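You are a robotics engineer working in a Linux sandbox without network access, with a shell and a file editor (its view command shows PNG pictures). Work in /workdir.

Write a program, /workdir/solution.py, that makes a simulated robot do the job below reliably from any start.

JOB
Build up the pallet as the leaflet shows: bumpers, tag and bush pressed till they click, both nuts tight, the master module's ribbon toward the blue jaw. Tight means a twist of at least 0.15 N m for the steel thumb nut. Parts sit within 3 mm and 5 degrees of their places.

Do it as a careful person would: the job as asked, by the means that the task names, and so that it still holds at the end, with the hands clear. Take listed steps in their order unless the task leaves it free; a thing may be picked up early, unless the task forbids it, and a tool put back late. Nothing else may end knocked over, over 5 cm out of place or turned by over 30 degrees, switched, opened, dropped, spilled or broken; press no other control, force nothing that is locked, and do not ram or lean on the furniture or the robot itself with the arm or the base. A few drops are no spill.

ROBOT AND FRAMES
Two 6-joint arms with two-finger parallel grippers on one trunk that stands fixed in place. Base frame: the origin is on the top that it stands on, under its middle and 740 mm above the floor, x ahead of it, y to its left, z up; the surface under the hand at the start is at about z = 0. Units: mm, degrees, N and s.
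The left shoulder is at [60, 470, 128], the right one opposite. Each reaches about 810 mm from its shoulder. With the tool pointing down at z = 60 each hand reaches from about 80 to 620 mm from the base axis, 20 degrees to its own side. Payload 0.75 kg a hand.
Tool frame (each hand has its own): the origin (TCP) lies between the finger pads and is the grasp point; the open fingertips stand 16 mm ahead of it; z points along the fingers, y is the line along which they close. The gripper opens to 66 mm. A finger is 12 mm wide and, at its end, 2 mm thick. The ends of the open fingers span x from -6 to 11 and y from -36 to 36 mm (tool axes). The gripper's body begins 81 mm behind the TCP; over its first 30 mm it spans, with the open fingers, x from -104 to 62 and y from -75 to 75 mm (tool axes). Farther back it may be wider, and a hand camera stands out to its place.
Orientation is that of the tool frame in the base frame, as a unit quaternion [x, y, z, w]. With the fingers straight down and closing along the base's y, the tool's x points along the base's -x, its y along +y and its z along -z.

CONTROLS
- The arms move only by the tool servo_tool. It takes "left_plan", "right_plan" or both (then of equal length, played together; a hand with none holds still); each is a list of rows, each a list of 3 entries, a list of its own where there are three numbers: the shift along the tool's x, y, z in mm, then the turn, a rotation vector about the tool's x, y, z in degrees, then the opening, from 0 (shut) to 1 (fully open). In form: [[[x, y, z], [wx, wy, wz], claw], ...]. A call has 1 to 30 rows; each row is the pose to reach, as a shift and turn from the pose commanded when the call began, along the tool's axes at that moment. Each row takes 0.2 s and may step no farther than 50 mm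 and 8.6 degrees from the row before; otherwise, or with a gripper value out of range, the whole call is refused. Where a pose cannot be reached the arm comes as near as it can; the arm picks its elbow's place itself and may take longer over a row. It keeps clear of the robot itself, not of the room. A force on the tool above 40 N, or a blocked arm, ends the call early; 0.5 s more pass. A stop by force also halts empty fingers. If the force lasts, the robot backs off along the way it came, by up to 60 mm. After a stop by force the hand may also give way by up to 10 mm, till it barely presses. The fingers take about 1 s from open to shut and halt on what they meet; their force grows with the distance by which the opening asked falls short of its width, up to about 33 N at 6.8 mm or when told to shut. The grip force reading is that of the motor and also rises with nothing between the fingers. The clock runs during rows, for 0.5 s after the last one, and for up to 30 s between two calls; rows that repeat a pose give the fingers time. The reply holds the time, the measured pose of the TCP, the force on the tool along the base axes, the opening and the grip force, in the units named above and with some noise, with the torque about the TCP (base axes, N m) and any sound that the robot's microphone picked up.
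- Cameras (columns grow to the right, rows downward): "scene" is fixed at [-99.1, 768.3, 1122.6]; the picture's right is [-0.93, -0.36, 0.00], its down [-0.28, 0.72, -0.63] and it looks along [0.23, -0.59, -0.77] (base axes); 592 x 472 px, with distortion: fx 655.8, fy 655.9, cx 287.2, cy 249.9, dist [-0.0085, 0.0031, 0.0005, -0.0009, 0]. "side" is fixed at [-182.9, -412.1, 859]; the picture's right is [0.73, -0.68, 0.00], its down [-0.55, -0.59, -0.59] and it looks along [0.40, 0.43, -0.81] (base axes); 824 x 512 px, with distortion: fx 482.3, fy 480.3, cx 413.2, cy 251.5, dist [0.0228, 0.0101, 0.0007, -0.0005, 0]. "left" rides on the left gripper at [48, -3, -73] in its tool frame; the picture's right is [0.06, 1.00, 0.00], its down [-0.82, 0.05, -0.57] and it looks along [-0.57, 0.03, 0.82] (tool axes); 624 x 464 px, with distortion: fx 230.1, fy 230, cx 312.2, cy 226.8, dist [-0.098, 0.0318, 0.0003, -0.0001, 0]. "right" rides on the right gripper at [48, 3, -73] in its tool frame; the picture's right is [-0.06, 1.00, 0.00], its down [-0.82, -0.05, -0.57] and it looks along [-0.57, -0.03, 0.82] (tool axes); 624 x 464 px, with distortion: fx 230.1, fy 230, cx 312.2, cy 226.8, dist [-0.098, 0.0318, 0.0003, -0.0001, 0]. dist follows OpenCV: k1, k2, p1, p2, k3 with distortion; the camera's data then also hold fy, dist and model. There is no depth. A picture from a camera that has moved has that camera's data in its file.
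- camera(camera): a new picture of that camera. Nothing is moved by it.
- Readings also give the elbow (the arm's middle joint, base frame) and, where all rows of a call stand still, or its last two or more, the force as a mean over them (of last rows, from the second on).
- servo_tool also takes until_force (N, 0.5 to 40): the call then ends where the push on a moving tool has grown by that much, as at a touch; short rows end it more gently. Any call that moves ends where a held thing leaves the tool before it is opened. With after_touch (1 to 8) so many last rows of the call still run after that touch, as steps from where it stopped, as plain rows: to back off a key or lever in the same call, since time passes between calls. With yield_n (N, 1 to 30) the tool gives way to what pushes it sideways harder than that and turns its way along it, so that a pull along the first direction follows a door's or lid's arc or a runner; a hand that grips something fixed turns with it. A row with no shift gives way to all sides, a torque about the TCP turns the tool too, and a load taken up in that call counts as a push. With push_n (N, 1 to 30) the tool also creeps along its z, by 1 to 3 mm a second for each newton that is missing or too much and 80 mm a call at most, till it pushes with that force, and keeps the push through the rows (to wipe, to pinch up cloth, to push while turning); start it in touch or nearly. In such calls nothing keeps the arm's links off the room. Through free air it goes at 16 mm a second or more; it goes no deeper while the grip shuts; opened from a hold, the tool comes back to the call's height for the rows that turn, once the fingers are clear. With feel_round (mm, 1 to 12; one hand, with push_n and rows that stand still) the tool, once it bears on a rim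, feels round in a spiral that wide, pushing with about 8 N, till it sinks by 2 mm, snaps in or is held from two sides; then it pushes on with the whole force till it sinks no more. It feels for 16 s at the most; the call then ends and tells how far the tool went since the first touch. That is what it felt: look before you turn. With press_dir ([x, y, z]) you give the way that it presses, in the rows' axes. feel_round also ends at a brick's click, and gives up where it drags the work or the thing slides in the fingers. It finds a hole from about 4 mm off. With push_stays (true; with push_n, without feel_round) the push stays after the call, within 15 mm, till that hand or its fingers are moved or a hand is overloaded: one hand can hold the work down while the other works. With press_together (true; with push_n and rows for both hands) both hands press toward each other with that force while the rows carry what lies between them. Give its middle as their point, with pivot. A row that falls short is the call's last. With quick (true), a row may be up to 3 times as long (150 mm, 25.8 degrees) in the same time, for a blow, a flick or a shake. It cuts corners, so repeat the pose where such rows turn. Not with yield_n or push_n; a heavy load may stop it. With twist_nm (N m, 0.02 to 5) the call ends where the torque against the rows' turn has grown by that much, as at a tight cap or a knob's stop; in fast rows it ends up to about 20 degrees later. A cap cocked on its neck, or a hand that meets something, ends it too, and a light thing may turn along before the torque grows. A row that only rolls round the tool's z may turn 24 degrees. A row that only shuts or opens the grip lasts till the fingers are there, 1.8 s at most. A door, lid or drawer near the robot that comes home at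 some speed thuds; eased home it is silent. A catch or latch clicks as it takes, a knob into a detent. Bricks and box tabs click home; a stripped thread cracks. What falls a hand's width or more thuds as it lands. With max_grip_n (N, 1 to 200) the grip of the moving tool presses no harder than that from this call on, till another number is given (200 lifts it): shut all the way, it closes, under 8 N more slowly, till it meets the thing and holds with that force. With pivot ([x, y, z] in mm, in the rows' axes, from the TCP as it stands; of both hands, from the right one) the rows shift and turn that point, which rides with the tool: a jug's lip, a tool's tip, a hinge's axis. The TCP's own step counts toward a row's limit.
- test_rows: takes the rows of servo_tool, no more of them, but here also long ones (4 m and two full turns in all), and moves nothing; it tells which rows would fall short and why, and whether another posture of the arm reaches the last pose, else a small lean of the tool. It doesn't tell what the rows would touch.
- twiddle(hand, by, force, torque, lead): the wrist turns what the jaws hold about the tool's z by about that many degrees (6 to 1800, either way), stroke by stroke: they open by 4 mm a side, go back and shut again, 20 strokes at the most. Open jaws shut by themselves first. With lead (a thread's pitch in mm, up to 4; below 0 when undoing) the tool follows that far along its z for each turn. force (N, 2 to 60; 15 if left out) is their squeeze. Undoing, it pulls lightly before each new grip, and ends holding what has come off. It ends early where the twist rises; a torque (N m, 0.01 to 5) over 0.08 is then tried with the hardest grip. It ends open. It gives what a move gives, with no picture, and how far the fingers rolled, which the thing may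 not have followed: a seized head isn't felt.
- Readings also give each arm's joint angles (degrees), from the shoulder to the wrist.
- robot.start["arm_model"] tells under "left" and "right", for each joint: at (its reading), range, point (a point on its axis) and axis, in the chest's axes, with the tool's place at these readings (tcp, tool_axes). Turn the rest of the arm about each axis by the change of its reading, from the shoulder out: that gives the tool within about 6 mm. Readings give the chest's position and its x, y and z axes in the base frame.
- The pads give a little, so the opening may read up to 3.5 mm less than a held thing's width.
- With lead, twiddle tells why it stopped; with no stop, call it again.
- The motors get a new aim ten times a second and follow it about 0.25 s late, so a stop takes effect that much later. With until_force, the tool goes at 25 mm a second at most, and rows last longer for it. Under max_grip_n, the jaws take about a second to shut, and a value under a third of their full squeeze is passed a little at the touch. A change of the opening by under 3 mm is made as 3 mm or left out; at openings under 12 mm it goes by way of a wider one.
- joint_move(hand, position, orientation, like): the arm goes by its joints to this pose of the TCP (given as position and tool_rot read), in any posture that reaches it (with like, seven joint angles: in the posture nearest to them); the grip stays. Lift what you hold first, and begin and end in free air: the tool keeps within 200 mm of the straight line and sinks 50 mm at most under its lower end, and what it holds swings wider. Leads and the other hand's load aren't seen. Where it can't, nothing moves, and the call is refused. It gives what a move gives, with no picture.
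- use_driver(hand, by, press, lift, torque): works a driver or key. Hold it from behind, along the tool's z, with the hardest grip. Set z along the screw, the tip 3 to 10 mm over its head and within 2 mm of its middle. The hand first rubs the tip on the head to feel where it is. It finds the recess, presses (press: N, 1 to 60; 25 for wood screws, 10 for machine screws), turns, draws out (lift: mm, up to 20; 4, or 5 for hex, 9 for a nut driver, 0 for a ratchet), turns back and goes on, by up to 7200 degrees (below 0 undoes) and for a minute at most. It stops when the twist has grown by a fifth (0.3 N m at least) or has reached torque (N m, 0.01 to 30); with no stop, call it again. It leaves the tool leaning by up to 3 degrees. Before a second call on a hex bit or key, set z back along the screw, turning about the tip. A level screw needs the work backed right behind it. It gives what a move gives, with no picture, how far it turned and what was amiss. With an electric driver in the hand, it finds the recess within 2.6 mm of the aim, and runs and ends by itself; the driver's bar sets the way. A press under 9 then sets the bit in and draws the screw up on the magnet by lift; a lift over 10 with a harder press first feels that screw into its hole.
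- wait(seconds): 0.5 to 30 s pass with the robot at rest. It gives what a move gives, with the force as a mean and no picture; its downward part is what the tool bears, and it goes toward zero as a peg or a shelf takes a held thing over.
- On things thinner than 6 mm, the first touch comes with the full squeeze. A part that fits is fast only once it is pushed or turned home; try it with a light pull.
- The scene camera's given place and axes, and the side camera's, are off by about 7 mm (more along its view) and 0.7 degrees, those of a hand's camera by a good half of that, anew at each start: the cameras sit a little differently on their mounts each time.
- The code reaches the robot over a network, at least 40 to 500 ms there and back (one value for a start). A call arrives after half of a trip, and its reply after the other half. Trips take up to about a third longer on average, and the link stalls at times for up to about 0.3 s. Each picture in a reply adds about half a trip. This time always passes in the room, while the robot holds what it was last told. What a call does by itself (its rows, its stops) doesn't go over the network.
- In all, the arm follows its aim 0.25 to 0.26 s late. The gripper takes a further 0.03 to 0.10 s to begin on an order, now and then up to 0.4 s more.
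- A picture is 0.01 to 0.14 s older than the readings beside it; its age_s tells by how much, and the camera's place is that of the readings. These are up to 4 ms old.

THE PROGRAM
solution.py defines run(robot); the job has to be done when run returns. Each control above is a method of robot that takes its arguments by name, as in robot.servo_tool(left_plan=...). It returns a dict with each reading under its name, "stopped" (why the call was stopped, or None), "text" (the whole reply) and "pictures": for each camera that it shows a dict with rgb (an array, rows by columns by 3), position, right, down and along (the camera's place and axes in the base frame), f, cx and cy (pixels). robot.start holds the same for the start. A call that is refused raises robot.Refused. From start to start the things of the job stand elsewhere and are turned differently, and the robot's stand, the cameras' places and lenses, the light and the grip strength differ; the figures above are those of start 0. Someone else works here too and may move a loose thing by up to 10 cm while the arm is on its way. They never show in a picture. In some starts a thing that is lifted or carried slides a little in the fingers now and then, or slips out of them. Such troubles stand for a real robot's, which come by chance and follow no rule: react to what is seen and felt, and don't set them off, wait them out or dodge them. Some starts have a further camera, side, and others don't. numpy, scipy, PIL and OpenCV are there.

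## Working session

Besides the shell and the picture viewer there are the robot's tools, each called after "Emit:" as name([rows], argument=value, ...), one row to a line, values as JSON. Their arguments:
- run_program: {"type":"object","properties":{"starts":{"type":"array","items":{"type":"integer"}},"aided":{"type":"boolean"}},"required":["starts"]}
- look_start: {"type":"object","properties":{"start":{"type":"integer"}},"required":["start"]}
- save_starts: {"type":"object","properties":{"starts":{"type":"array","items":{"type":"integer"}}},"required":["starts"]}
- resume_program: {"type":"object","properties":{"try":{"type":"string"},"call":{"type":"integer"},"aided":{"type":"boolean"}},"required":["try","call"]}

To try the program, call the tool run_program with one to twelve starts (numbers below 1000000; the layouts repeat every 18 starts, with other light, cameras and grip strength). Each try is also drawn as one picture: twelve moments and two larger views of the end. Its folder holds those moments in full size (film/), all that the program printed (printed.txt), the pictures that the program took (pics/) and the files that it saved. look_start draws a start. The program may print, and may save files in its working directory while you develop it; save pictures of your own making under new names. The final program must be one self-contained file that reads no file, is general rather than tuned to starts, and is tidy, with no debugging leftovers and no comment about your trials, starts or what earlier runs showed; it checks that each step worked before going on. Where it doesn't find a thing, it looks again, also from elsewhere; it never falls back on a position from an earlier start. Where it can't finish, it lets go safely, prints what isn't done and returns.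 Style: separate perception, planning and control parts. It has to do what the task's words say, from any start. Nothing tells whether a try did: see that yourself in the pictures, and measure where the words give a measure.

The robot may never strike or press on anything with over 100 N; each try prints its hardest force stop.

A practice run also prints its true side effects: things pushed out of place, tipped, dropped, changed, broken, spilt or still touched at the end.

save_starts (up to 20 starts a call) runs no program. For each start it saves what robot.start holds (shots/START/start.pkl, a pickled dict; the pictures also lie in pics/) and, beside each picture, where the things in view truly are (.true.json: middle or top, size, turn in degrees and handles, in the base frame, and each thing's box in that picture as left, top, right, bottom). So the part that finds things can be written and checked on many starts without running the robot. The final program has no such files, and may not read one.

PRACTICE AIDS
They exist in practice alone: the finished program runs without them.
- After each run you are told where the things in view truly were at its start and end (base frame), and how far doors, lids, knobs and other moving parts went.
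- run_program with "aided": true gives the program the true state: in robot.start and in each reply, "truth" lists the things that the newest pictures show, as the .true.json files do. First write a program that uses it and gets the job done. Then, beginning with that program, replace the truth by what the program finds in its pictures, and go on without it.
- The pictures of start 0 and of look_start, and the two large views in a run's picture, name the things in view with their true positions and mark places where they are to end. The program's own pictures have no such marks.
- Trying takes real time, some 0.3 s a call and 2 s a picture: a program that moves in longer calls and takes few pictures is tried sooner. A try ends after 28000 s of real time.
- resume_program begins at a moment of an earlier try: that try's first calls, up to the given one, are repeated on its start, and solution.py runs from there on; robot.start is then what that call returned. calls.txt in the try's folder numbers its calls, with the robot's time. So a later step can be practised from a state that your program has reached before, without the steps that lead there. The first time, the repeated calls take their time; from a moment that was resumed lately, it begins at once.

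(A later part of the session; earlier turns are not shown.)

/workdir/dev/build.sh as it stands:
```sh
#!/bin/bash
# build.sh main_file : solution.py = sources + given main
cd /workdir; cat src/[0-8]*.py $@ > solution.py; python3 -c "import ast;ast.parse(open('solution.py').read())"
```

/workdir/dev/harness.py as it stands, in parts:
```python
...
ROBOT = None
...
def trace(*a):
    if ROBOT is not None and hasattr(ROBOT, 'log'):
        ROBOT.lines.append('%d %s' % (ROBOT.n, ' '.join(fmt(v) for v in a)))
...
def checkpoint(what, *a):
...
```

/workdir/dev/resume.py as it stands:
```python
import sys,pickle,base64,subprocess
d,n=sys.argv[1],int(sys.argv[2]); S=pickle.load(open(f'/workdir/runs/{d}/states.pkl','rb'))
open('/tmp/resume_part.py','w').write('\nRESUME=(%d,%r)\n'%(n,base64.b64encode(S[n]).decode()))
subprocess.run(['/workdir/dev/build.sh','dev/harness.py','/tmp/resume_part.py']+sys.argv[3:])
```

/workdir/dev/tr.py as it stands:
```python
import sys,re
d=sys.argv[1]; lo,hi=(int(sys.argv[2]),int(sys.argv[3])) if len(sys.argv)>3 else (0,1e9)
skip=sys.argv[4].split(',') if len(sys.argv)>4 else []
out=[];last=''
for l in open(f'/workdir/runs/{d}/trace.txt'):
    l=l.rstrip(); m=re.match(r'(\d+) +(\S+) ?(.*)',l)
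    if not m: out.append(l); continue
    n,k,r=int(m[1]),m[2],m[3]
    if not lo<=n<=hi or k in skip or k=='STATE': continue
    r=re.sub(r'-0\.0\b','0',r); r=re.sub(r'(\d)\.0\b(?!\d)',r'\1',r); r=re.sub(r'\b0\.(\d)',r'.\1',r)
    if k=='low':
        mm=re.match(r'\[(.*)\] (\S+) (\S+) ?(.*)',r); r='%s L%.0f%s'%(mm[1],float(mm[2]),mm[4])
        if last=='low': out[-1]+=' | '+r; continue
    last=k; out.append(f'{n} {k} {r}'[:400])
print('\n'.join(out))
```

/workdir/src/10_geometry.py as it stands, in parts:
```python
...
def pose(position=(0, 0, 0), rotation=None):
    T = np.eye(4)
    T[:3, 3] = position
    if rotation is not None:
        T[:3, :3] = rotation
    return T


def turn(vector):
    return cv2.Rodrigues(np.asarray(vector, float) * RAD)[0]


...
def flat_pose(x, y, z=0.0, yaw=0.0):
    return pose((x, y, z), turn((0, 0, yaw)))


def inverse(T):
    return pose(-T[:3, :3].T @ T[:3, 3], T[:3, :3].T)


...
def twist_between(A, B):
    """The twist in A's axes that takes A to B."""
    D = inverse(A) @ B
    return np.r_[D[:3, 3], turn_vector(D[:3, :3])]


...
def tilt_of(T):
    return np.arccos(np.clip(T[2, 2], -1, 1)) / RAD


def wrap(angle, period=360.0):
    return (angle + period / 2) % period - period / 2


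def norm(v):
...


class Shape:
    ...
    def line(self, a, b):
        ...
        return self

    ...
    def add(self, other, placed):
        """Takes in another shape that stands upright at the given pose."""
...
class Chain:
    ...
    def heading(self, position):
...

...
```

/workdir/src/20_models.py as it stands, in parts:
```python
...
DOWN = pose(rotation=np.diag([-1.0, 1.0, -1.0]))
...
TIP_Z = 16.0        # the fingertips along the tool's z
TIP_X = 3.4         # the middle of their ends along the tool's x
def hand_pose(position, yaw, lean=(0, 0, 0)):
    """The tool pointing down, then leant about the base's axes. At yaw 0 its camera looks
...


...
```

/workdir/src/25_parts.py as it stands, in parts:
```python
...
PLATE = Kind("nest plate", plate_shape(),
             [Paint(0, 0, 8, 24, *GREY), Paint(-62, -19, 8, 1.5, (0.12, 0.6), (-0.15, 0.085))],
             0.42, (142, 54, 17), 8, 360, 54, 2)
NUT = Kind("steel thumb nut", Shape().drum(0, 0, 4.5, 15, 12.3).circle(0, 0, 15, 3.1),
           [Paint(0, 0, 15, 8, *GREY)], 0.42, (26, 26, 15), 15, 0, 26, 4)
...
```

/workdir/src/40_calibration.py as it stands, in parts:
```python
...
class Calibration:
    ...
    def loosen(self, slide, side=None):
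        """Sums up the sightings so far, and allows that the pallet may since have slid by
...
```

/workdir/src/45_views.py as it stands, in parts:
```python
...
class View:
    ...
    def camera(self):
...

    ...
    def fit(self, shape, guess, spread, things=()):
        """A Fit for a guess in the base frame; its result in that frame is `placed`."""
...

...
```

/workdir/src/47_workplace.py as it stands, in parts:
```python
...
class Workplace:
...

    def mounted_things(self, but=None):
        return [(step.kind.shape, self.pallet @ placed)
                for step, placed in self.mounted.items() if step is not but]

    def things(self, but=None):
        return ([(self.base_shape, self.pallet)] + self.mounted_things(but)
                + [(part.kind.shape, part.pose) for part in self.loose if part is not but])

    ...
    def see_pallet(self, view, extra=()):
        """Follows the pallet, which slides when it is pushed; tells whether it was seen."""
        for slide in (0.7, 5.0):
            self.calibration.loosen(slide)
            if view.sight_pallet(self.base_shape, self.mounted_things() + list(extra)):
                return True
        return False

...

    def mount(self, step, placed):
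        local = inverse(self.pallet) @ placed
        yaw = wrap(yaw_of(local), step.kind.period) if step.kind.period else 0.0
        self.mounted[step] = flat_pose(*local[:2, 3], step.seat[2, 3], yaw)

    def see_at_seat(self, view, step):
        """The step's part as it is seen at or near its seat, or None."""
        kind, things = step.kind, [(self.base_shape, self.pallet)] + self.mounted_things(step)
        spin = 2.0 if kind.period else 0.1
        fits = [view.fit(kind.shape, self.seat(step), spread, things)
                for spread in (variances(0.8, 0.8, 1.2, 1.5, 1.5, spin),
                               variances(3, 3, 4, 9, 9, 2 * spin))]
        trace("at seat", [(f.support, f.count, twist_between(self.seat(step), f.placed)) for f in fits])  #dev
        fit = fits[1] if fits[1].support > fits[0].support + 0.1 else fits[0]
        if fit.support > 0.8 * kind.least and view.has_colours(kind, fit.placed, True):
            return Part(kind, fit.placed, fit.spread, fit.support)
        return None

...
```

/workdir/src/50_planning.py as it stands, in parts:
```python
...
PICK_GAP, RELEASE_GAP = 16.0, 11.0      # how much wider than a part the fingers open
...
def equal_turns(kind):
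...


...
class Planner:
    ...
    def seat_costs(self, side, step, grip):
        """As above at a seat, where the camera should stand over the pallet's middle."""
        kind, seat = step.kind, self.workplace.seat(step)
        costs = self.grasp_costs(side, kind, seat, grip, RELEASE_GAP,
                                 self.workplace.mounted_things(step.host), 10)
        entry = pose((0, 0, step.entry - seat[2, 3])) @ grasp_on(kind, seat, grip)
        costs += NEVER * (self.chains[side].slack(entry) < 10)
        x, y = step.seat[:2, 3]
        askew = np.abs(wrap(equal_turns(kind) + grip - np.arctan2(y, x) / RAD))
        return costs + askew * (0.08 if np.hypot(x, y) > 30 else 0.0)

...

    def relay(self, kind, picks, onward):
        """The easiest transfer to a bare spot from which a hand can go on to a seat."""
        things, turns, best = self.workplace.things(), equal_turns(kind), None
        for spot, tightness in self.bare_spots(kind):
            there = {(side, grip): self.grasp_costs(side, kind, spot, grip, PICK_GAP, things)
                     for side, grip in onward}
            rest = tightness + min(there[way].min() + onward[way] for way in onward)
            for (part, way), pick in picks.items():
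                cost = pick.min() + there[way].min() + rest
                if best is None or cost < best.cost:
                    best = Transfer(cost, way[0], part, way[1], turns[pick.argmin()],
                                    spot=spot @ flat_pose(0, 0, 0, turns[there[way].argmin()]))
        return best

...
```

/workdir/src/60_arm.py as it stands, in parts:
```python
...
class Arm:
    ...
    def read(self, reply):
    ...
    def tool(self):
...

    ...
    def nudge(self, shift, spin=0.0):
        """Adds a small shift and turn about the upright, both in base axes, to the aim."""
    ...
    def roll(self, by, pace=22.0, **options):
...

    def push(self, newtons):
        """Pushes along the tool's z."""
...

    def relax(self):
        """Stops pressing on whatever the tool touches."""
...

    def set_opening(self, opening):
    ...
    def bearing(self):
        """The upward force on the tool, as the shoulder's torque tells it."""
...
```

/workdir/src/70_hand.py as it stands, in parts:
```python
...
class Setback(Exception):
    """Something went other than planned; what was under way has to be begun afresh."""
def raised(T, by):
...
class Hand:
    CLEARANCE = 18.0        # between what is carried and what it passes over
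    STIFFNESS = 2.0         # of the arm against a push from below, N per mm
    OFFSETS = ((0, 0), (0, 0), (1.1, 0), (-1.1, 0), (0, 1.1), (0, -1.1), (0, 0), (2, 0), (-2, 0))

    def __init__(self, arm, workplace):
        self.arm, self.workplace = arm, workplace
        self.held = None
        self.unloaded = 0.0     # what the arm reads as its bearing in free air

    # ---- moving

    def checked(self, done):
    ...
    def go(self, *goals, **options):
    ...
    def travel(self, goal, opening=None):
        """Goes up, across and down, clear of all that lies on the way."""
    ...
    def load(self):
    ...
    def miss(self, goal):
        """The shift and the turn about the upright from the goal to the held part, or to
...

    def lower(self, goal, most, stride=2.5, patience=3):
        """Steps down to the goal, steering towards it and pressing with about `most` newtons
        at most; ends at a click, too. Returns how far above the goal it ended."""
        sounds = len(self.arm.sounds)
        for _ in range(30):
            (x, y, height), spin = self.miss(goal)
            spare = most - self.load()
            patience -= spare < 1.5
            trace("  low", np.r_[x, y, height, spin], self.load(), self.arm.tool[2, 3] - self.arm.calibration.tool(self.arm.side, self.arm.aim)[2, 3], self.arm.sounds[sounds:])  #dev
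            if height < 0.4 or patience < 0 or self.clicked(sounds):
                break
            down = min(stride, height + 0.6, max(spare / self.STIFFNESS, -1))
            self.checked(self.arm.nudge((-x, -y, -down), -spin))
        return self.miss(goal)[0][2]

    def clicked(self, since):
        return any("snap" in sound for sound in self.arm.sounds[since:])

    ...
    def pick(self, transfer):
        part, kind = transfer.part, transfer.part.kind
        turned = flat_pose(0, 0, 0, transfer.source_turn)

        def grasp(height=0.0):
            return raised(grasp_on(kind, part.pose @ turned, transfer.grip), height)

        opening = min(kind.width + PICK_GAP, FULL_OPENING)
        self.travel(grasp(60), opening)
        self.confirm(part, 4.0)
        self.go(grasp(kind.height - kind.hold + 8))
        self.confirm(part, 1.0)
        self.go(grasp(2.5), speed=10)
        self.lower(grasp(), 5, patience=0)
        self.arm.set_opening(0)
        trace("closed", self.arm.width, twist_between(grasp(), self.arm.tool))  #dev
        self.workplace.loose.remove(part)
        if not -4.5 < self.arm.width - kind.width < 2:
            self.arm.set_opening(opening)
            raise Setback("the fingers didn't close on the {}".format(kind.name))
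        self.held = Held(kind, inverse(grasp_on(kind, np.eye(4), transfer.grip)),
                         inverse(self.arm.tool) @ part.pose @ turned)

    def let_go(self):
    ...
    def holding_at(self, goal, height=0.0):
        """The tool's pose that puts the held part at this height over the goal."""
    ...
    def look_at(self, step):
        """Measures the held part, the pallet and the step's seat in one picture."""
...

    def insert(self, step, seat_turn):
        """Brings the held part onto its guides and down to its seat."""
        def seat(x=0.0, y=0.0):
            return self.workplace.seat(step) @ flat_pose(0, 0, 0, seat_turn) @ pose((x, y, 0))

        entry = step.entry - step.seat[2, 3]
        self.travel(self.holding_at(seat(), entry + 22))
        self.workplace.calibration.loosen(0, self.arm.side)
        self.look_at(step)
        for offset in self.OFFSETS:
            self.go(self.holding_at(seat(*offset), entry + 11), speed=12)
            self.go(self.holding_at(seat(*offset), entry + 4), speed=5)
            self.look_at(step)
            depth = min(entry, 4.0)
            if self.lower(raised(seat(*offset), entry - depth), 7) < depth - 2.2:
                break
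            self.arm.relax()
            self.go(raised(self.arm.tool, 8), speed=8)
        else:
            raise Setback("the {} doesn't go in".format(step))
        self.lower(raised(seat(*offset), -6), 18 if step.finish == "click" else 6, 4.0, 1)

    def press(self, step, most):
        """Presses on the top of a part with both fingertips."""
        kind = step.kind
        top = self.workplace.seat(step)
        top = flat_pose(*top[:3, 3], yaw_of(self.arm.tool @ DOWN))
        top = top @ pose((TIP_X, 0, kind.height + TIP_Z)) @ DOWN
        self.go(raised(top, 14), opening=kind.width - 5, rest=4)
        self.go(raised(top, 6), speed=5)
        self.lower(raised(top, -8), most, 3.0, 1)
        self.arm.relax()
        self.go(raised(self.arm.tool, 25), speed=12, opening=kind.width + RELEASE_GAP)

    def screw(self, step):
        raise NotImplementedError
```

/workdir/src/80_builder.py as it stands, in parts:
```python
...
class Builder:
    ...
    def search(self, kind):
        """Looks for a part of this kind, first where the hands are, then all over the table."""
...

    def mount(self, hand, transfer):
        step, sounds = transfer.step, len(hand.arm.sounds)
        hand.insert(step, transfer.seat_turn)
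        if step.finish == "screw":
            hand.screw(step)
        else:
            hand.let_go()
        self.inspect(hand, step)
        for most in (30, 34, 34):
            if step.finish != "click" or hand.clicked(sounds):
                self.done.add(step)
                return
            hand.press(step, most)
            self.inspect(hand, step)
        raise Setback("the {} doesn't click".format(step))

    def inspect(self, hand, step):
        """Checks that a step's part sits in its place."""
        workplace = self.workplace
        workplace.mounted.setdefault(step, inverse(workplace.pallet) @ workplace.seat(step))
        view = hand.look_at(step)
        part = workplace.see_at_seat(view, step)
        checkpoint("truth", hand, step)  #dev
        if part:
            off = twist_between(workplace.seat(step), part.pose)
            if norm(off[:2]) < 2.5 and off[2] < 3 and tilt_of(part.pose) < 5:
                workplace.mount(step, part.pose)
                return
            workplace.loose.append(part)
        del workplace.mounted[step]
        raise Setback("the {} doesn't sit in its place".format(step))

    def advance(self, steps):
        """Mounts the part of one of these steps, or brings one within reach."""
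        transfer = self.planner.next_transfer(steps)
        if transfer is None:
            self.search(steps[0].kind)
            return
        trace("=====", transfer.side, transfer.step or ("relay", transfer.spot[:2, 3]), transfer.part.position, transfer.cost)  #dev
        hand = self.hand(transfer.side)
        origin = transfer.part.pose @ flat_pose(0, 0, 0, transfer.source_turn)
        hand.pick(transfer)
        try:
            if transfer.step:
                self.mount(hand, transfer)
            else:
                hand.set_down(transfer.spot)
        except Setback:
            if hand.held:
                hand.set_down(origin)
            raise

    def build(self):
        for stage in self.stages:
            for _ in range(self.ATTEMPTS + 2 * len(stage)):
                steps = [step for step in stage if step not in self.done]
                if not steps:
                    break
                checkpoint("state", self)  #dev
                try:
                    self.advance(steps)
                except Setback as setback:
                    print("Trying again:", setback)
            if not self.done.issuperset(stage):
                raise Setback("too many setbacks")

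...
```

```bash
cd /workdir; python3 - <<'E'
s=open('src/70_hand.py').read()
a=s.index('    def lower(self'); b=s.index('    def clicked(')
s=s[:a]+'''    def lower(self, goal, most, stride=2.5, patience=3, gate=None):
        """Steps down to the goal, steering towards it and pressing with about `most` newtons
        at most; ends at a click, too. It passes the height `gate` only when well in line.
        Returns how far above the goal it ended."""
        sounds = len(self.arm.sounds)
        for _ in range(30):
            (x, y, height), spin = self.miss(goal)
            spare = most - self.load()
            patience -= spare < 1.5
            trace("  low", np.r_[x, y, height, spin], self.load(), self.arm.tool[2, 3] - self.arm.calibration.tool(self.arm.side, self.arm.aim)[2, 3], self.arm.sounds[sounds:])  #dev
            if height < 0.4 or patience < 0 or self.clicked(sounds):
                break
            down = min(stride, height + 0.6, max(spare / self.STIFFNESS, -1))
            if gate is not None and height > gate and np.hypot(x, y) > 1.5:
                down = min(down, max(height - gate - 2, 0))
            self.checked(self.arm.nudge((-x, -y, -down), -spin))
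        return self.miss(goal)[0][2]

    def settle(self, goal):
        """Brings the tool close to a goal in free air."""
        self.go(goal, speed=5)
        for _ in range(4):
            shift = self.miss(goal)[0]
            trace("  centre", shift)  #dev
            if norm(shift * (1, 1, 0.5)) < 1.0:
                break
            self.checked(self.arm.nudge(-shift))

'''+s[b:]
a=s.index('    def insert(self')
s=s[:a]+'''    def insert(self, step, seat_turn):
        """Brings the held part onto its guides and down to its seat; a nut is given its
        first turn."""
        def seat(x=0.0, y=0.0):
            return self.workplace.seat(step) @ flat_pose(0, 0, 0, seat_turn) @ pose((x, y, 0))

        entry, threaded = step.entry - step.seat[2, 3], step.finish == "screw"
        self.travel(self.holding_at(seat(), entry + 22))
        self.workplace.calibration.loosen(0, self.arm.side)
        self.look_at(step)
        for offset in self.OFFSETS:
            self.go(self.holding_at(seat(*offset), entry + 11), speed=12)
            self.go(self.holding_at(seat(*offset), entry + 4), speed=5)
            self.look_at(step)
            goal = raised(seat(*offset), entry - 4)
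            short = self.lower(goal, 7, patience=2, gate=4)
            if short < 1.9 or threaded and short < 4.5 and norm(self.miss(goal)[0][:2]) < 1.2:
                break
            self.arm.relax()
            if threaded:
                self.arm.roll(-10)
            self.go(raised(self.arm.tool, 8), speed=8)
        else:
            raise Setback("the {} doesn't go in".format(step))
        if threaded:
            self.arm.roll(min(self.SWING - self.arm.rolled, 180), pace=12, twist_nm=0.15)
        else:
            self.lower(raised(seat(*offset), -6), 18 if step.finish == "click" else 6, 4.0, 1)

    def press(self, step, turn_by):
        """Presses on the top of a part with both fingertips."""
        def top(height):
            seat = self.workplace.seat(step) @ flat_pose(0, 0, 0, turn_by)
            return seat @ pose((TIP_X, 0, step.kind.height + TIP_Z + height)) @ DOWN

        self.travel(top(22), step.kind.width - 5)
        self.look_at(step)
        self.go(top(6), speed=5)
        self.lower(top(-8), 9, patience=1, gate=9)
        self.arm.push(30)
        trace("pushed", self.miss(top(0))[0], self.arm.bearing(), self.arm.reply.get("heard"))  #dev
        self.arm.relax()
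        self.go(raised(self.arm.tool, 28), speed=12, opening=step.kind.width + RELEASE_GAP)

    def screw(self, step):
        """Turns a nut down stroke by stroke; tells whether a fresh grip found it tight."""
        arm, kind, tight = self.arm, step.kind, False
        height = step.entry - step.seat[2, 3] - 1.5

        def grip(above=0.0):
            middle = self.workplace.seat(step)[:3, 3]
            middle[2] += max(height, 0) + kind.hold + 1.5 + TIP_Z + above
            return hand_pose(middle, arm.chain.heading(middle) + self.SWING)

        self.travel(grip(25), kind.width + RELEASE_GAP)
        self.look_at(step)
        for _ in range(14):
            self.settle(grip())
            arm.opening = 0
            arm.relax()
            if arm.width < kind.width - 6:
                break
            start = arm.rolled
            arm.roll(8, pace=2)
            tight = arm.torque[2] > self.TIGHT
            trace("test", arm.torque[2], arm.width, height)  #dev
            if not tight:
                arm.roll(self.SWING - arm.rolled, pace=15, twist_nm=0.15)
            height -= self.PITCH * (arm.rolled - start) / 360
            trace("stroke", arm.rolled - start, arm.torque[2], arm.width, self.miss(grip())[0])  #dev
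            arm.relax()
            arm.set_opening(kind.width + RELEASE_GAP)
            if tight:
                break
            arm.roll(-self.SWING - arm.rolled)
            self.look_at(step)
        arm.set_opening(kind.width + RELEASE_GAP)
        self.go(raised(arm.tool, 30), speed=12)
        return tight
'''
s=s.replace('''    OFFSETS =''','''    SWING = 160.0           # how far the wrist rolls either way in a stroke
    PITCH = 1.0             # of the studs' thread
    TIGHT = 0.23            # N m as read, which includes the wrist's friction
    OFFSETS =''')
s=s.replace("self.lower(grasp(), 5, patience=0)","self.lower(grasp(), 6, patience=0)")
open('src/70_hand.py','w').write(s)

s=open('src/50_planning.py').read()
s=s.replace('''    def relay(self''','''    def stance(self, step):
        """The hand that best gets at a mounted part, and how it is turned against the seat."""
        costs = {side: self.seat_costs(side, step, 0) for side in self.chains}
        side = min(costs, key=lambda side: costs[side].min())
        return side, equal_turns(step.kind)[costs[side].argmin()]

    def relay(self''').replace("self.workplace.mounted_things(step.host), 10)","self.workplace.mounted_things(step, step.host), 10)")
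open('src/50_planning.py','w').write(s)

s=open('src/47_workplace.py').read()
s=s.replace('''    def mounted_things(self, but=None):
        return [(step.kind.shape, self.pallet @ placed)
                for step, placed in self.mounted.items() if step is not but]''','''    def mounted_things(self, *but):
        return [(step.kind.shape, self.pallet @ placed)
                for step, placed in self.mounted.items() if step not in but]''').replace("self.mounted_things(but)","self.mounted_things()")
s=s.replace('''    def see_at_seat(self, view, step):
        """The step's part as it is seen at or near its seat, or None."""''','''    def see_at_seat(self, view, step, height):
        """The step's part as it is seen at about this height over its seat, or None."""''').replace("view.fit(kind.shape, self.seat(step), spread, things)","view.fit(kind.shape, pose((0, 0, height)) @ self.seat(step), spread, things)")
open('src/47_workplace.py','w').write(s)

s=open('src/80_builder.py').read()
a=s.index('    def mount(self'); b=s.index('    def advance(')
s=s[:a]+'''    def mount(self, hand, transfer):
        step, sounds = transfer.step, len(hand.arm.sounds)
        hand.insert(step, transfer.seat_turn)
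        hand.let_go()
        self.inspect(hand, step, 6.0 if step.finish == "screw" else 0.0)
        if step.finish is None or step.finish == "click" and hand.clicked(sounds):
            self.done.add(step)

    def finish(self, step):
        """Presses a mounted part till it clicks, or tightens it."""
        side, turn_by = self.planner.stance(step)
        trace("=====", side, "finish", step)  #dev
        hand = self.hand(side)
        if step.finish == "click":
            sounds = len(hand.arm.sounds)
            hand.press(step, turn_by)
            if not hand.clicked(sounds):
                raise Setback("the {} doesn't click".format(step))
        elif not hand.screw(step):
            raise Setback("the {} isn't tight".format(step))
        self.inspect(hand, step)
        self.done.add(step)

    def inspect(self, hand, step, height=0.0):
        """Checks that a step's part sits in its place, or at this height over it."""
        workplace = self.workplace
        workplace.mounted.setdefault(step, inverse(workplace.pallet) @ workplace.seat(step))
        view = hand.look_at(step)
        part = workplace.see_at_seat(view, step, height)
        checkpoint("truth", hand, step)  #dev
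        if part:
            off = twist_between(workplace.seat(step), part.pose)
            if norm(off[:2]) < 2.5 and off[2] < height + 3.5 and tilt_of(part.pose) < 6:
                workplace.mount(step, part.pose)
                return
            workplace.loose.append(part)
        del workplace.mounted[step]
        raise Setback("the {} doesn't sit in its place".format(step))

'''+s[b:]
s=s.replace('''        """Mounts the part of one of these steps, or brings one within reach."""
''','''        """Finishes one of these steps, or mounts its part, or brings a part within reach."""
        for step in steps:
            if step in self.workplace.mounted:
                return self.finish(step)
''').replace('''            self.search(steps[0].kind)
            return
''','''            return self.search(steps[0].kind)
''').replace("self.ATTEMPTS + 2 * len(stage)","self.ATTEMPTS + 3 * len(stage)")
open('src/80_builder.py','w').write(s)
E
dev/build.sh dev/harness.py
```

```text
(no output)
```

Emit:
run_program(starts=[0,1,2,3], aided=true)

```text
start 0: the program ran to its end; ended at 1052 s after 830 calls; force stops 0; side effects: none; picture: runs/019_start0/film.png
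truly, at the start (base frame, mm): switch target middle [201.0, -188.0, 10.0], turned 17.0 degrees; spacer pillar middle [269.0, 376.0, 14.0], turned -70.0 degrees; spacer pillar middle [249.0, -346.0, 14.0], turned -73.0 degrees; nest plate middle [352.0, 331.0, 13.0], turned -70.0 degrees; nest insert middle [269.0, -183.0, 11.0], turned -73.0 degrees; jaw block middle [290.0, -249.0, 15.0], turned -73.0 degrees; master module middle [310.0, -313.0, 18.0], turned 107.0 degrees; lens sleeve middle [313.0, 254.0, 16.0], turned -70.0 degrees; corner bumper middle [208.0, 354.0, 11.0], turned -70.0 degrees; corner bumper middle [187.0, -365.0, 11.0], turned -73.0 degrees; corner bumper middle [228.0, 299.0, 11.0], turned -70.0 degrees; corner bumper middle [170.0, -309.0, 11.0], turned -73.0 degrees; steel thumb nut middle [289.0, 320.0, 12.0], turned -70.0 degrees; steel thumb nut middle [232.0, -288.0, 12.0], turned -73.0 degrees; data tag middle [249.0, 241.0, 11.0], turned -70.0 degrees; sleeve bush middle [152.0, -250.0, 11.0], turned -73.0 degrees
truly, at the end (base frame, mm): switch target middle [209.0, 1.0, 20.0], turned 84.0 degrees; spacer pillar middle [275.0, 79.0, 24.0], turned -78.0 degrees; spacer pillar middle [264.0, -36.0, 24.0], turned -80.0 degrees; nest plate middle [270.0, 21.0, 42.0], turned -95.0 degrees; nest insert middle [269.0, -183.0, 11.0], turned -73.0 degrees; jaw block middle [290.0, -249.0, 15.0], turned -73.0 degrees; master module middle [310.0, -313.0, 18.0], turned 107.0 degrees; lens sleeve middle [313.0, 254.0, 16.0], turned -70.0 degrees; corner bumper middle [341.0, 80.0, 22.0], turned -80.0 degrees; corner bumper middle [197.0, -38.0, 21.0], turned 83.0 degrees; corner bumper middle [210.0, 93.0, 21.0], turned -109.0 degrees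; corner bumper middle [329.0, -51.0, 21.0], turned -79.0 degrees; steel thumb nut middle [275.0, 79.0, 49.0], turned -106.0 degrees; steel thumb nut middle [222.0, -289.0, 12.0], turned -74.0 degrees; data tag middle [214.0, 53.0, 21.0], turned -93.0 degrees; sleeve bush middle [327.0, 16.0, 21.0], turned -76.0 degrees
Trying again: the steel thumb nut slipped out of the fingers
Trying again: the steel thumb nut at (-58, 0) doesn't sit in its place
Trying again: the pallet isn't where it was seen
Trying again: the pallet isn't where it was seen
Trying again: the pallet isn't where it was seen
Trying again: the pallet isn't where it was seen
Trying again: the pallet isn't where it was seen
Trying again: the pallet isn't where it was seen
Trying again: the pallet isn't where it was seen
Trying again: the pallet isn't where it was seen
Trying again: the pallet isn't where it was seen
Trying again: the pallet isn't where it was seen
Trying again: the pallet isn't where it was seen
Giving up: too many setbacks
Not done: steel thumb nut at (-58, 0), steel thumb nut at (58, 0), nest insert at (-11.75, 0), jaw block at (19.25, 0), master module at (-11.75, 0), lens sleeve at (0, 58)

start 1: the program ran to its end; ended at 1741 s after 1328 calls; force stops 0; side effects: none; picture: runs/019_start1/film.png
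truly, at the start (base frame, mm): switch target middle [217.0, -113.0, 10.0], turned 13.0 degrees; spacer pillar middle [289.0, 414.0, 14.0], turned -92.0 degrees; spacer pillar middle [253.0, -274.0, 14.0], turned -77.0 degrees; nest plate middle [350.0, 342.0, 13.0], turned -92.0 degrees; nest insert middle [286.0, -113.0, 11.0], turned -77.0 degrees; jaw block middle [301.0, -182.0, 15.0], turned -77.0 degrees; master module middle [316.0, -247.0, 18.0], turned 103.0 degrees; lens sleeve middle [285.0, 284.0, 16.0], turned -92.0 degrees; corner bumper middle [224.0, 416.0, 11.0], turned -92.0 degrees; corner bumper middle [190.0, -288.0, 11.0], turned -77.0 degrees; corner bumper middle [222.0, 358.0, 11.0], turned -92.0 degrees; corner bumper middle [177.0, -232.0, 11.0], turned -77.0 degrees; steel thumb nut middle [287.0, 354.0, 12.0], turned -92.0 degrees; steel thumb nut middle [240.0, -216.0, 12.0], turned -77.0 degrees; data tag middle [220.0, 296.0, 11.0], turned -92.0 degrees; sleeve bush middle [164.0, -171.0, 11.0], turned -77.0 degrees
truly, at the end (base frame, mm): switch target middle [219.0, 109.0, 20.0], turned 90.0 degrees; spacer pillar middle [276.0, 193.0, 24.0], turned -92.0 degrees; spacer pillar middle [277.0, 78.0, 24.0], turned -79.0 degrees; nest plate middle [276.0, 135.0, 42.0], turned -90.0 degrees; nest insert middle [276.0, 147.0, 49.0], turned 90.0 degrees; jaw block middle [277.0, 116.0, 52.0], turned -90.0 degrees; master module middle [276.0, 147.0, 66.0], turned -90.0 degrees; lens sleeve middle [340.0, 137.0, 35.0], turned -87.0 degrees; corner bumper middle [211.0, 69.0, 21.0], turned -107.0 degrees; corner bumper middle [343.0, 70.0, 21.0], turned -79.0 degrees; corner bumper middle [342.0, 202.0, 21.0], turned -92.0 degrees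; corner bumper middle [210.0, 201.0, 21.0], turned 43.0 degrees; steel thumb nut middle [276.0, 193.0, 49.0], turned -121.0 degrees; steel thumb nut middle [277.0, 77.0, 49.0], turned -112.0 degrees; data tag middle [218.0, 161.0, 21.0], turned -108.0 degrees; sleeve bush middle [334.0, 136.0, 21.0], turned -64.0 degrees
Trying again: the sleeve bush at (0, 58) doesn't go in
Trying again: the pallet isn't where it was seen
Trying again: the steel thumb nut at (58, 0) isn't tight
Trying again: the steel thumb nut at (58, 0) isn't tight
Trying again: the pallet isn't where it was seen
Trying again: the pallet isn't where it was seen
Trying again: the lens sleeve doesn't lie right in the fingers
Trying again: the lens sleeve at (0, 58) doesn't sit in its place
Trying again: the lens sleeve isn't where it was seen
Trying again: no lens sleeve is to be seen
Trying again: no lens sleeve is to be seen
Trying again: no lens sleeve is to be seen
Trying again: no lens sleeve is to be seen
Trying again: no lens sleeve is to be seen
Trying again: no lens sleeve is to be seen
Trying again: no lens sleeve is to be seen
Trying again: no lens sleeve is to be seen
Giving up: too many setbacks
Not done: lens sleeve at (0, 58)

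start 2: the program ran to its end; ended at 1593 s after 979 calls; force stops 0; side effects: none; picture: runs/019_start2/film.png
truly, at the start (base frame, mm): switch target middle [249.0, -205.0, 10.0], turned 6.0 degrees; spacer pillar middle [165.0, 294.0, 14.0], turned -68.0 degrees; spacer pillar middle [267.0, -369.0, 14.0], turned -84.0 degrees; nest plate middle [250.0, 253.0, 13.0], turned -68.0 degrees; nest insert middle [317.0, -213.0, 11.0], turned -84.0 degrees; jaw block middle [325.0, -282.0, 15.0], turned -84.0 degrees; master module middle [333.0, -349.0, 18.0], turned 96.0 degrees; lens sleeve middle [214.0, 174.0, 16.0], turned -68.0 degrees; corner bumper middle [105.0, 270.0, 11.0], turned -68.0 degrees; corner bumper middle [203.0, -377.0, 11.0], turned -84.0 degrees; corner bumper middle [127.0, 216.0, 11.0], turned -68.0 degrees; corner bumper middle [196.0, -319.0, 11.0], turned -84.0 degrees; steel thumb nut middle [188.0, 239.0, 12.0], turned -68.0 degrees; steel thumb nut middle [261.0, -310.0, 12.0], turned -84.0 degrees; data tag middle [150.0, 159.0, 11.0], turned -68.0 degrees; sleeve bush middle [189.0, -257.0, 11.0], turned -84.0 degrees
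truly, at the end (base frame, mm): switch target middle [104.0, -199.0, 20.0], turned 118.0 degrees; spacer pillar middle [170.0, -200.0, 24.0], turned 62.0 degrees; spacer pillar middle [115.0, -98.0, 24.0], turned -54.0 degrees; nest plate middle [143.0, -149.0, 42.0], turned -61.0 degrees; nest insert middle [334.0, -243.0, 11.0], turned -74.0 degrees; jaw block middle [353.0, -310.0, 15.0], turned -74.0 degrees; master module middle [371.0, -374.0, 18.0], turned 105.0 degrees; lens sleeve middle [214.0, 174.0, 16.0], turned -68.0 degrees; corner bumper middle [53.0, -122.0, 21.0], turned -40.0 degrees; corner bumper middle [116.0, -238.0, 21.0], turned -116.0 degrees; corner bumper middle [169.0, -59.0, 21.0], turned -39.0 degrees; corner bumper middle [232.0, -175.0, 21.0], turned -54.0 degrees; steel thumb nut middle [170.0, -200.0, 49.0], turned -59.0 degrees; steel thumb nut middle [115.0, -98.0, 49.0], turned -82.0 degrees; data tag middle [79.0, -154.0, 21.0], turned -40.0 degrees; sleeve bush middle [194.0, -121.0, 21.0], turned -51.0 degrees
Trying again: the steel thumb nut at (-58, 0) isn't tight
Trying again: the steel thumb nut at (-58, 0) isn't tight
Trying again: the steel thumb nut at (-58, 0) isn't tight
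Trying again: the steel thumb nut at (-58, 0) isn't tight
Trying again: the steel thumb nut at (-58, 0) isn't tight
Trying again: the pallet isn't where it was seen
Trying again: the pallet isn't where it was seen
Trying again: the pallet isn't where it was seen
Trying again: the pallet isn't where it was seen
Trying again: the pallet isn't where it was seen
Giving up: too many setbacks
Not done: steel thumb nut at (58, 0), nest insert at (-11.75, 0), jaw block at (19.25, 0), master module at (-11.75, 0), lens sleeve at (0, 58)

start 3: the program ran to its end; ended at 2208 s after 1244 calls; force stops 0; side effects: none; picture: runs/019_start3/film.png
truly, at the start (base frame, mm): switch target middle [239.0, -94.0, 10.0], turned 7.0 degrees; spacer pillar middle [331.0, 481.0, 14.0], turned -102.0 degrees; spacer pillar middle [257.0, -258.0, 14.0], turned -83.0 degrees; nest plate middle [379.0, 400.0, 13.0], turned -102.0 degrees; nest insert middle [307.0, -101.0, 11.0], turned -83.0 degrees; jaw block middle [315.0, -171.0, 15.0], turned -83.0 degrees; master module middle [323.0, -238.0, 18.0], turned 97.0 degrees; lens sleeve middle [305.0, 354.0, 16.0], turned -102.0 degrees; corner bumper middle [268.0, 494.0, 11.0], turned -102.0 degrees; corner bumper middle [193.0, -266.0, 11.0], turned -83.0 degrees; corner bumper middle [256.0, 437.0, 11.0], turned -102.0 degrees; corner bumper middle [186.0, -208.0, 11.0], turned -83.0 degrees; steel thumb nut middle [319.0, 422.0, 12.0], turned -102.0 degrees; steel thumb nut middle [251.0, -199.0, 12.0], turned -83.0 degrees; data tag middle [244.0, 377.0, 11.0], turned -102.0 degrees; sleeve bush middle [179.0, -146.0, 11.0], turned -83.0 degrees
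truly, at the end (base frame, mm): switch target middle [216.0, 76.0, 20.0], turned 91.0 degrees; spacer pillar middle [272.0, 160.0, 24.0], turned -101.0 degrees; spacer pillar middle [275.0, 44.0, 24.0], turned -83.0 degrees; nest plate middle [273.0, 103.0, 42.0], turned -88.0 degrees; nest insert middle [272.0, 115.0, 49.0], turned -88.0 degrees; jaw block middle [274.0, 84.0, 52.0], turned -89.0 degrees; master module middle [272.0, 116.0, 66.0], turned -88.0 degrees; lens sleeve middle [331.0, 104.0, 29.0], turned -105.0 degrees; corner bumper middle [206.0, 167.0, 21.0], turned -85.0 degrees; corner bumper middle [338.0, 170.0, 21.0], turned -52.0 degrees; corner bumper middle [209.0, 35.0, 21.0], turned -116.0 degrees; corner bumper middle [341.0, 38.0, 22.0], turned -84.0 degrees; steel thumb nut middle [272.0, 161.0, 49.0], turned -124.0 degrees; steel thumb nut middle [275.0, 45.0, 49.0], turned -116.0 degrees; data tag middle [215.0, 127.0, 21.0], turned -40.0 degrees; sleeve bush middle [331.0, 104.0, 21.0], turned -74.0 degrees
Trying again: the sleeve bush at (0, 58) doesn't go in
Trying again: the lens sleeve at (0, 58) doesn't sit in its place
Trying again: the lens sleeve isn't where it was seen
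Trying again: no lens sleeve is to be seen
Trying again: no lens sleeve is to be seen
Trying again: no lens sleeve is to be seen
Trying again: no lens sleeve is to be seen
Trying again: no lens sleeve is to be seen
Trying again: no lens sleeve is to be seen
Trying again: no lens sleeve is to be seen
Trying again: no lens sleeve is to be seen
Trying again: no lens sleeve is to be seen
Giving up: too many setbacks
Not done: lens sleeve at (0, 58)
```

```bash
cd /workdir; for s in 0 1 2 3; do grep  "=====\|PRINT" runs/019_start$s/trace.txt | grep -A12 "thumb nut at (-58\|thumb nut at (58" | head -14 | cut -c1-100; echo; done
```

```text
406 ===== right steel thumb nut at (58, 0) [227.8 -289.4 -1.4] 13.56
416 PRINT Trying again: the steel thumb nut slipped out of the fingers
416 ===== left steel thumb nut at (-58, 0) [297.3 324.9 4.5] 14.52
441 ===== left finish steel thumb nut at (-58, 0)
564 PRINT Trying again: the steel thumb nut at (-58, 0) doesn't sit in its place
564 ===== left steel thumb nut at (-58, 0) [276.1 74.4 42.7] 19.79
588 PRINT Trying again: the pallet isn't where it was seen
588 ===== left steel thumb nut at (-58, 0) [276.4 72.7 40.2] 21.05
612 PRINT Trying again: the pallet isn't where it was seen
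612 ===== left steel thumb nut at (-58, 0) [276.5 73.1 47.6] 13.47
637 PRINT Trying again: the pallet isn't where it was seen
637 ===== left steel thumb nut at (-58, 0) [276.7 74.2 43.1] 15.34
661 PRINT Trying again: the pallet isn't where it was seen
661 ===== left steel thumb nut at (-58, 0) [277.8 73.7 42.3] 17.04

553 ===== left steel thumb nut at (-58, 0) [288.2 357.5 4.8] 14.02
578 ===== left finish steel thumb nut at (-58, 0)
651 ===== right steel thumb nut at (58, 0) [237.5 -217.3 -2.2] 19.32
681 ===== left finish steel thumb nut at (58, 0)
772 PRINT Trying again: the pallet isn't where it was seen
772 ===== left finish steel thumb nut at (58, 0)
783 PRINT Trying again: the steel thumb nut at (58, 0) isn't tight
783 ===== left finish steel thumb nut at (58, 0)
793 PRINT Trying again: the steel thumb nut at (58, 0) isn't tight
793 ===== left finish steel thumb nut at (58, 0)
807 PRINT Trying again: the pallet isn't where it was seen
807 ===== left finish steel thumb nut at (58, 0)
833 PRINT Trying again: the pallet isn't where it was seen
833 ===== left finish steel thumb nut at (58, 0)

370 ===== right steel thumb nut at (-58, 0) [266.4 -307.5 0.5] 14.35
394 ===== right finish steel thumb nut at (-58, 0)
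526 PRINT Trying again: the steel thumb nut at (-58, 0) isn't tight
526 ===== right finish steel thumb nut at (-58, 0)
567 PRINT Trying again: the steel thumb nut at (-58, 0) isn't tight
567 ===== right finish steel thumb nut at (-58, 0)
716 PRINT Trying again: the steel thumb nut at (-58, 0) isn't tight
716 ===== right finish steel thumb nut at (-58, 0)
754 PRINT Trying again: the steel thumb nut at (-58, 0) isn't tight
754 ===== right finish steel thumb nut at (-58, 0)
815 PRINT Trying again: the steel thumb nut at (-58, 0) isn't tight
815 ===== right finish steel thumb nut at (-58, 0)
827 ===== left (relay [358.0 0.0]) [189.5 242.3 7.0] 435.62
858 ===== right steel thumb nut at (58, 0) [357.9 -0.1 -0.3] 218.77

538 ===== left steel thumb nut at (-58, 0) [321.0 425.2 3.0] 14.04
560 ===== left finish steel thumb nut at (-58, 0)
649 ===== right steel thumb nut at (58, 0) [248.2 -200.4 -0.8] 19.26
674 ===== left finish steel thumb nut at (58, 0)
765 ===== right (relay [150.0 72.0]) [305.1 -103.2 3.5] 19.46
786 ===== left nest insert at (-11.75, 0) [149.7 72.7 0.3] 9.20
819 ===== right (relay [158.0 48.0]) [313.1 -172.8 2.8] 21.98
840 ===== left jaw block at (19.25, 0) [158.5 48.2 -0.4] 12.44
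868 ===== right (relay [158.0 48.0]) [319.6 -239.2 3.3] 22.37
892 ===== left master module at (-11.75, 0) [158.3 48.9 1.9] 10.33
925 ===== left lens sleeve at (0, 58) [307.7 356.0 0.9] 8.45
950 PRINT Trying again: the lens sleeve at (0, 58) doesn't sit in its place
950 ===== left lens sleeve at (0, 58) [327.5 100.1 27.5] 13.21
955 PRINT Trying again: the lens sleeve isn't where it was seen
```

```bash
cd /workdir; python3 dev/tr.py 019_start2 394 530 found,again,centre | cut -c1-120;  python3 dev/tr.py 019_start0 406 416; python3 dev/tr.py 019_start0 500 566 found,again,centre | cut -c1-120
```

```text
394 pallet right .72 280 3.19
394 at seat ((.63 111 [-.8 -.3 7.4 -.8 -1.1 0]) (.64 112 [-.9 -.3 7.8 -1.2 -1.3 0]))
394 TRUTH [-1.9 -2.8] (47.00 62.00) 0 105.00
394 ===== right finish steel thumb nut at (-58, 0)
404 test .05 24.80 5.80
405 stroke 320.60 .01 24.50 [-1.4 -2.7 -.9]
414 test .04 24.80 4.91
415 stroke 320.84 .02 24.80 [-.4 -.3 -.7]
426 test .02 24.10 4.02
427 stroke 320.60 .09 24.10 [-.8 -2.6 -2.6]
436 test .05 24.80 3.13
437 stroke 320.34 .05 24.10 [-.4 0 -.8]
446 test .06 24.80 2.24
447 stroke 320.35 .03 24.80 [-.3 .1 -.7]
458 test .02 24.10 1.35
459 stroke 320.43 .05 24.10 [-.2 1.7 4.1]
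469 test .03 24.50 .46
470 REPLY servo_tool {'stopped': 'stopped in row 7 (right hand): the torque grew by the amount asked; the commanded pose
470 stroke 84.32 -.09 24.50 [-.3 -.3 -1.4]
479 test .22 24.80 .22
480 REPLY servo_tool {'stopped': 'stopped in row 4 (right hand): the torque grew by the amount asked; the commanded pose
480 stroke 32.31 -.28 23.10 [4.8 1.2 1.9]
491 test .05 23.40 .13
492 REPLY servo_tool {'stopped': 'stopped in row 4 (right hand): the held thing left the tool; the commanded pose is now
492 stroke 49.61 -.08 .00 [8 .2 4.4]
496 pallet right .34 248 6.05
503 test .08 24.50 -.00
504 REPLY servo_tool {'stopped': 'stopped in row 4 (right hand): the held thing left the tool; the commanded pose is now
504 stroke 64.14 -.03 .00 [8.4 -2.7 3.7]
508 pallet right .36 245 7.63
513 test .04 24.50 -.18
514 REPLY servo_tool {'stopped': 'stopped in row 6 (right hand): the held thing left the tool; the commanded pose is now
514 stroke 80.87 -.04 .00 [12.5 -5.1 2.2]
518 pallet right .26 227 6.88
526 PRINT Trying again: the steel thumb nut at (-58, 0) isn't tight
526 ===== right finish steel thumb nut at (-58, 0)
528 pallet right .16 297 4.85
406 at seat ((.95 241 [.4 .3 .2 .1 0 -.1]) (.95 241 [.4 .3 .2 .1 0 -.1]))
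406 TRUTH [-.1 -.1] (34.00 51.00) 0 -90.00
406 ===== right steel thumb nut at (58, 0) [227.8 -289.4 -1.4] 13.56
409 again steel thumb nut .69 86 [-.4 -.7 .8 -.3 .8 0]
411 again steel thumb nut .50 124 [.4 -.1 1.1 .1 -.3 0]
412 low -.6 .3 1.5 .5 L0 | .2 -1.2 .7 -.2 L0 | .6 -1.3 .2 -.4 L16
415 closed 24.20 [-.6 2.1 -.1 -.2 .2 .4]
416 REPLY servo_tool {'stopped': 'stopped in row 5 (right hand): the held thing left the tool; the commanded pose is now the measured one', 'stopped in row 5 (right hand)': 'the held thing left the tool; the commanded pose is now the measured one'}
416 PRINT Trying again: the steel thumb nut slipped out of the fingers
416 ===== left steel thumb nut at (-58, 0) [297.3 324.9 4.5] 14.52
508 test .03 24.20 .47
509 REPLY servo_tool {'stopped': 'stopped in row 8 (left hand): the torque grew by the amount asked; the commanded pose 
509 stroke 95.68 -.38 24.50 [-1.3 0 2.1]
517 test .13 24.20 .20
518 REPLY servo_tool {'stopped': 'stopped in row 3 (left hand): the torque grew by the amount asked; the commanded pose 
518 stroke 15.73 -.20 24.20 [-.3 -1.9 -.2]
526 test .10 24.50 .16
527 REPLY servo_tool {'stopped': 'stopped in row 3 (left hand): the torque grew by the amount asked; the commanded pose 
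527 stroke 17.92 -.19 24.20 [-.6 -1.7 .1]
538 test .17 23.60 .11
539 REPLY servo_tool {'stopped': 'stopped in row 3 (left hand): the held thing left the tool; the commanded pose is now 
539 stroke 39.81 -.05 .00 [-4.7 -6.6 5]
543 pallet left .62 170 3.45
550 test .20 22.00 -.00
551 REPLY servo_tool {'stopped': 'stopped in row 3 (left hand): the held thing left the tool; the commanded pose is now 
551 stroke 45.79 .01 .00 [-5.6 -3.9 3.6]
555 pallet left .62 165 4.02
559 test .59 20.80 -.13
559 stroke 5.48 .59 20.80 [.8 -1 -.2]
564 at seat ((.18 102 [1.1 .9 -2.4 .2 .4 0]) (.63 102 [-5.5 .2 .7 -.9 -3.3 0]))
564 TRUTH [-1.7 7.1] (42.00 57.00) 0 -113.00
564 PRINT Trying again: the steel thumb nut at (-58, 0) doesn't sit in its place
564 ===== left steel thumb nut at (-58, 0) [276.1 74.4 42.7] 19.79
```

```bash
cd /workdir; cat > dev/exp20.py <<'E'
def yaws(hand,step):
    hand.arm.robot.camera(camera='scene'); p=hand.workplace.seat(step)[:3,3]
    T=ROBOT.truth+things(hand.arm.robot.camera(camera=hand.arm.side))
    n=min([t for t in T if t['name']==NUT.name],key=lambda t:norm(np.array(t['centre'][:2])-p[:2])); pl=[t for t in T if t['name']==PLATE.name][0]
    return 'nut %d plate %d rel %d z %s'%(n['yaw'],pl['yaw'],wrap(n['yaw']-pl['yaw']),n['foot_top_z'][0])
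def experiment(b):
    step=[s for s in b.stages[6] if s in b.workplace.mounted and s not in b.done][0]
    side,_=b.planner.stance(step); self=b.hand(side); arm=self.arm; kind=NUT; height=5.8
    def grip(above=0.0,roll=-160):
        middle = self.workplace.seat(step)[:3, 3]
        middle[2] += max(height, 0) + kind.hold + 1.5 + TIP_Z + above
        return hand_pose(middle, arm.chain.heading(middle) - roll)
    self.travel(grip(25), kind.width + RELEASE_GAP); self.look_at(step)
    for _ in range(10):
        self.settle(grip()); arm.opening=0; arm.relax(); start=arm.rolled
        ok=arm.roll(self.SWING - arm.rolled, pace=12, twist_nm=0.08)
        height -= self.PITCH * (arm.rolled - start) / 360
        trace("stroke", ok, arm.rolled - start, arm.torque[2], arm.width, self.miss(grip())[0], yaws(self,step) if not ok else '')
        arm.relax(); arm.set_opening(37); arm.roll(-self.SWING - arm.rolled); self.look_at(step)
        if not ok and height<1: break
    for load in (0,6,12):
        self.settle(grip()); arm.opening=0; arm.relax(); b0=arm.bearing()
        for k in range(4):
            if arm.bearing()-b0>load-1.5: break
            arm.nudge((0,0,-(load-arm.bearing()+b0)/2))
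        for k in range(7):
            arm.roll(3,pace=3); trace('  load',load,arm.rolled,'tq',arm.torque[2],'lag',(arm.angles-arm.aim)[5],'bear',arm.bearing()-b0,'w',arm.width,self.miss(grip())[0],yaws(self,step) if k%2==0 else '')
        arm.relax(); arm.set_opening(37); arm.roll(-self.SWING - arm.rolled); self.look_at(step); trace(yaws(self,step))
    self.go(raised(arm.tool,30))
E
python3 dev/resume.py 019_start3 560 dev/exp20.py
```

```text
(no output)
```

Emit:
resume_program(try="019_start3", call=560, aided=true)

```text
start 3: the program ran to its end; ended at 1204 s after 141 calls; force stops 0; side effects: none; picture: runs/020_start3/film.png
truly, at the start (base frame, mm): switch target middle [239.0, -94.0, 10.0], turned 7.0 degrees; spacer pillar middle [331.0, 481.0, 14.0], turned -102.0 degrees; spacer pillar middle [257.0, -258.0, 14.0], turned -83.0 degrees; nest plate middle [379.0, 400.0, 13.0], turned -102.0 degrees; nest insert middle [307.0, -101.0, 11.0], turned -83.0 degrees; jaw block middle [315.0, -171.0, 15.0], turned -83.0 degrees; master module middle [323.0, -238.0, 18.0], turned 97.0 degrees; lens sleeve middle [305.0, 354.0, 16.0], turned -102.0 degrees; corner bumper middle [268.0, 494.0, 11.0], turned -102.0 degrees; corner bumper middle [193.0, -266.0, 11.0], turned -83.0 degrees; corner bumper middle [256.0, 437.0, 11.0], turned -102.0 degrees; corner bumper middle [186.0, -208.0, 11.0], turned -83.0 degrees; steel thumb nut middle [319.0, 422.0, 12.0], turned -102.0 degrees; steel thumb nut middle [251.0, -199.0, 12.0], turned -83.0 degrees; data tag middle [244.0, 377.0, 11.0], turned -102.0 degrees; sleeve bush middle [179.0, -146.0, 11.0], turned -83.0 degrees
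truly, at the end (base frame, mm): switch target middle [216.0, 77.0, 20.0], turned 90.0 degrees; spacer pillar middle [274.0, 161.0, 24.0], turned -102.0 degrees; spacer pillar middle [274.0, 45.0, 24.0], turned -84.0 degrees; nest plate middle [273.0, 103.0, 42.0], turned -90.0 degrees; nest insert middle [307.0, -101.0, 11.0], turned -83.0 degrees; jaw block middle [315.0, -171.0, 15.0], turned -83.0 degrees; master module middle [323.0, -237.0, 18.0], turned 97.0 degrees; lens sleeve middle [306.0, 354.0, 16.0], turned -102.0 degrees; corner bumper middle [207.0, 169.0, 21.0], turned -86.0 degrees; corner bumper middle [339.0, 170.0, 21.0], turned -53.0 degrees; corner bumper middle [208.0, 37.0, 21.0], turned -117.0 degrees; corner bumper middle [340.0, 37.0, 22.0], turned -85.0 degrees; steel thumb nut middle [274.0, 161.0, 49.0], turned -136.0 degrees; steel thumb nut middle [251.0, -198.0, 12.0], turned -83.0 degrees; data tag middle [216.0, 129.0, 21.0], turned -41.0 degrees; sleeve bush middle [332.0, 104.0, 21.0], turned -75.0 degrees
done 10
```

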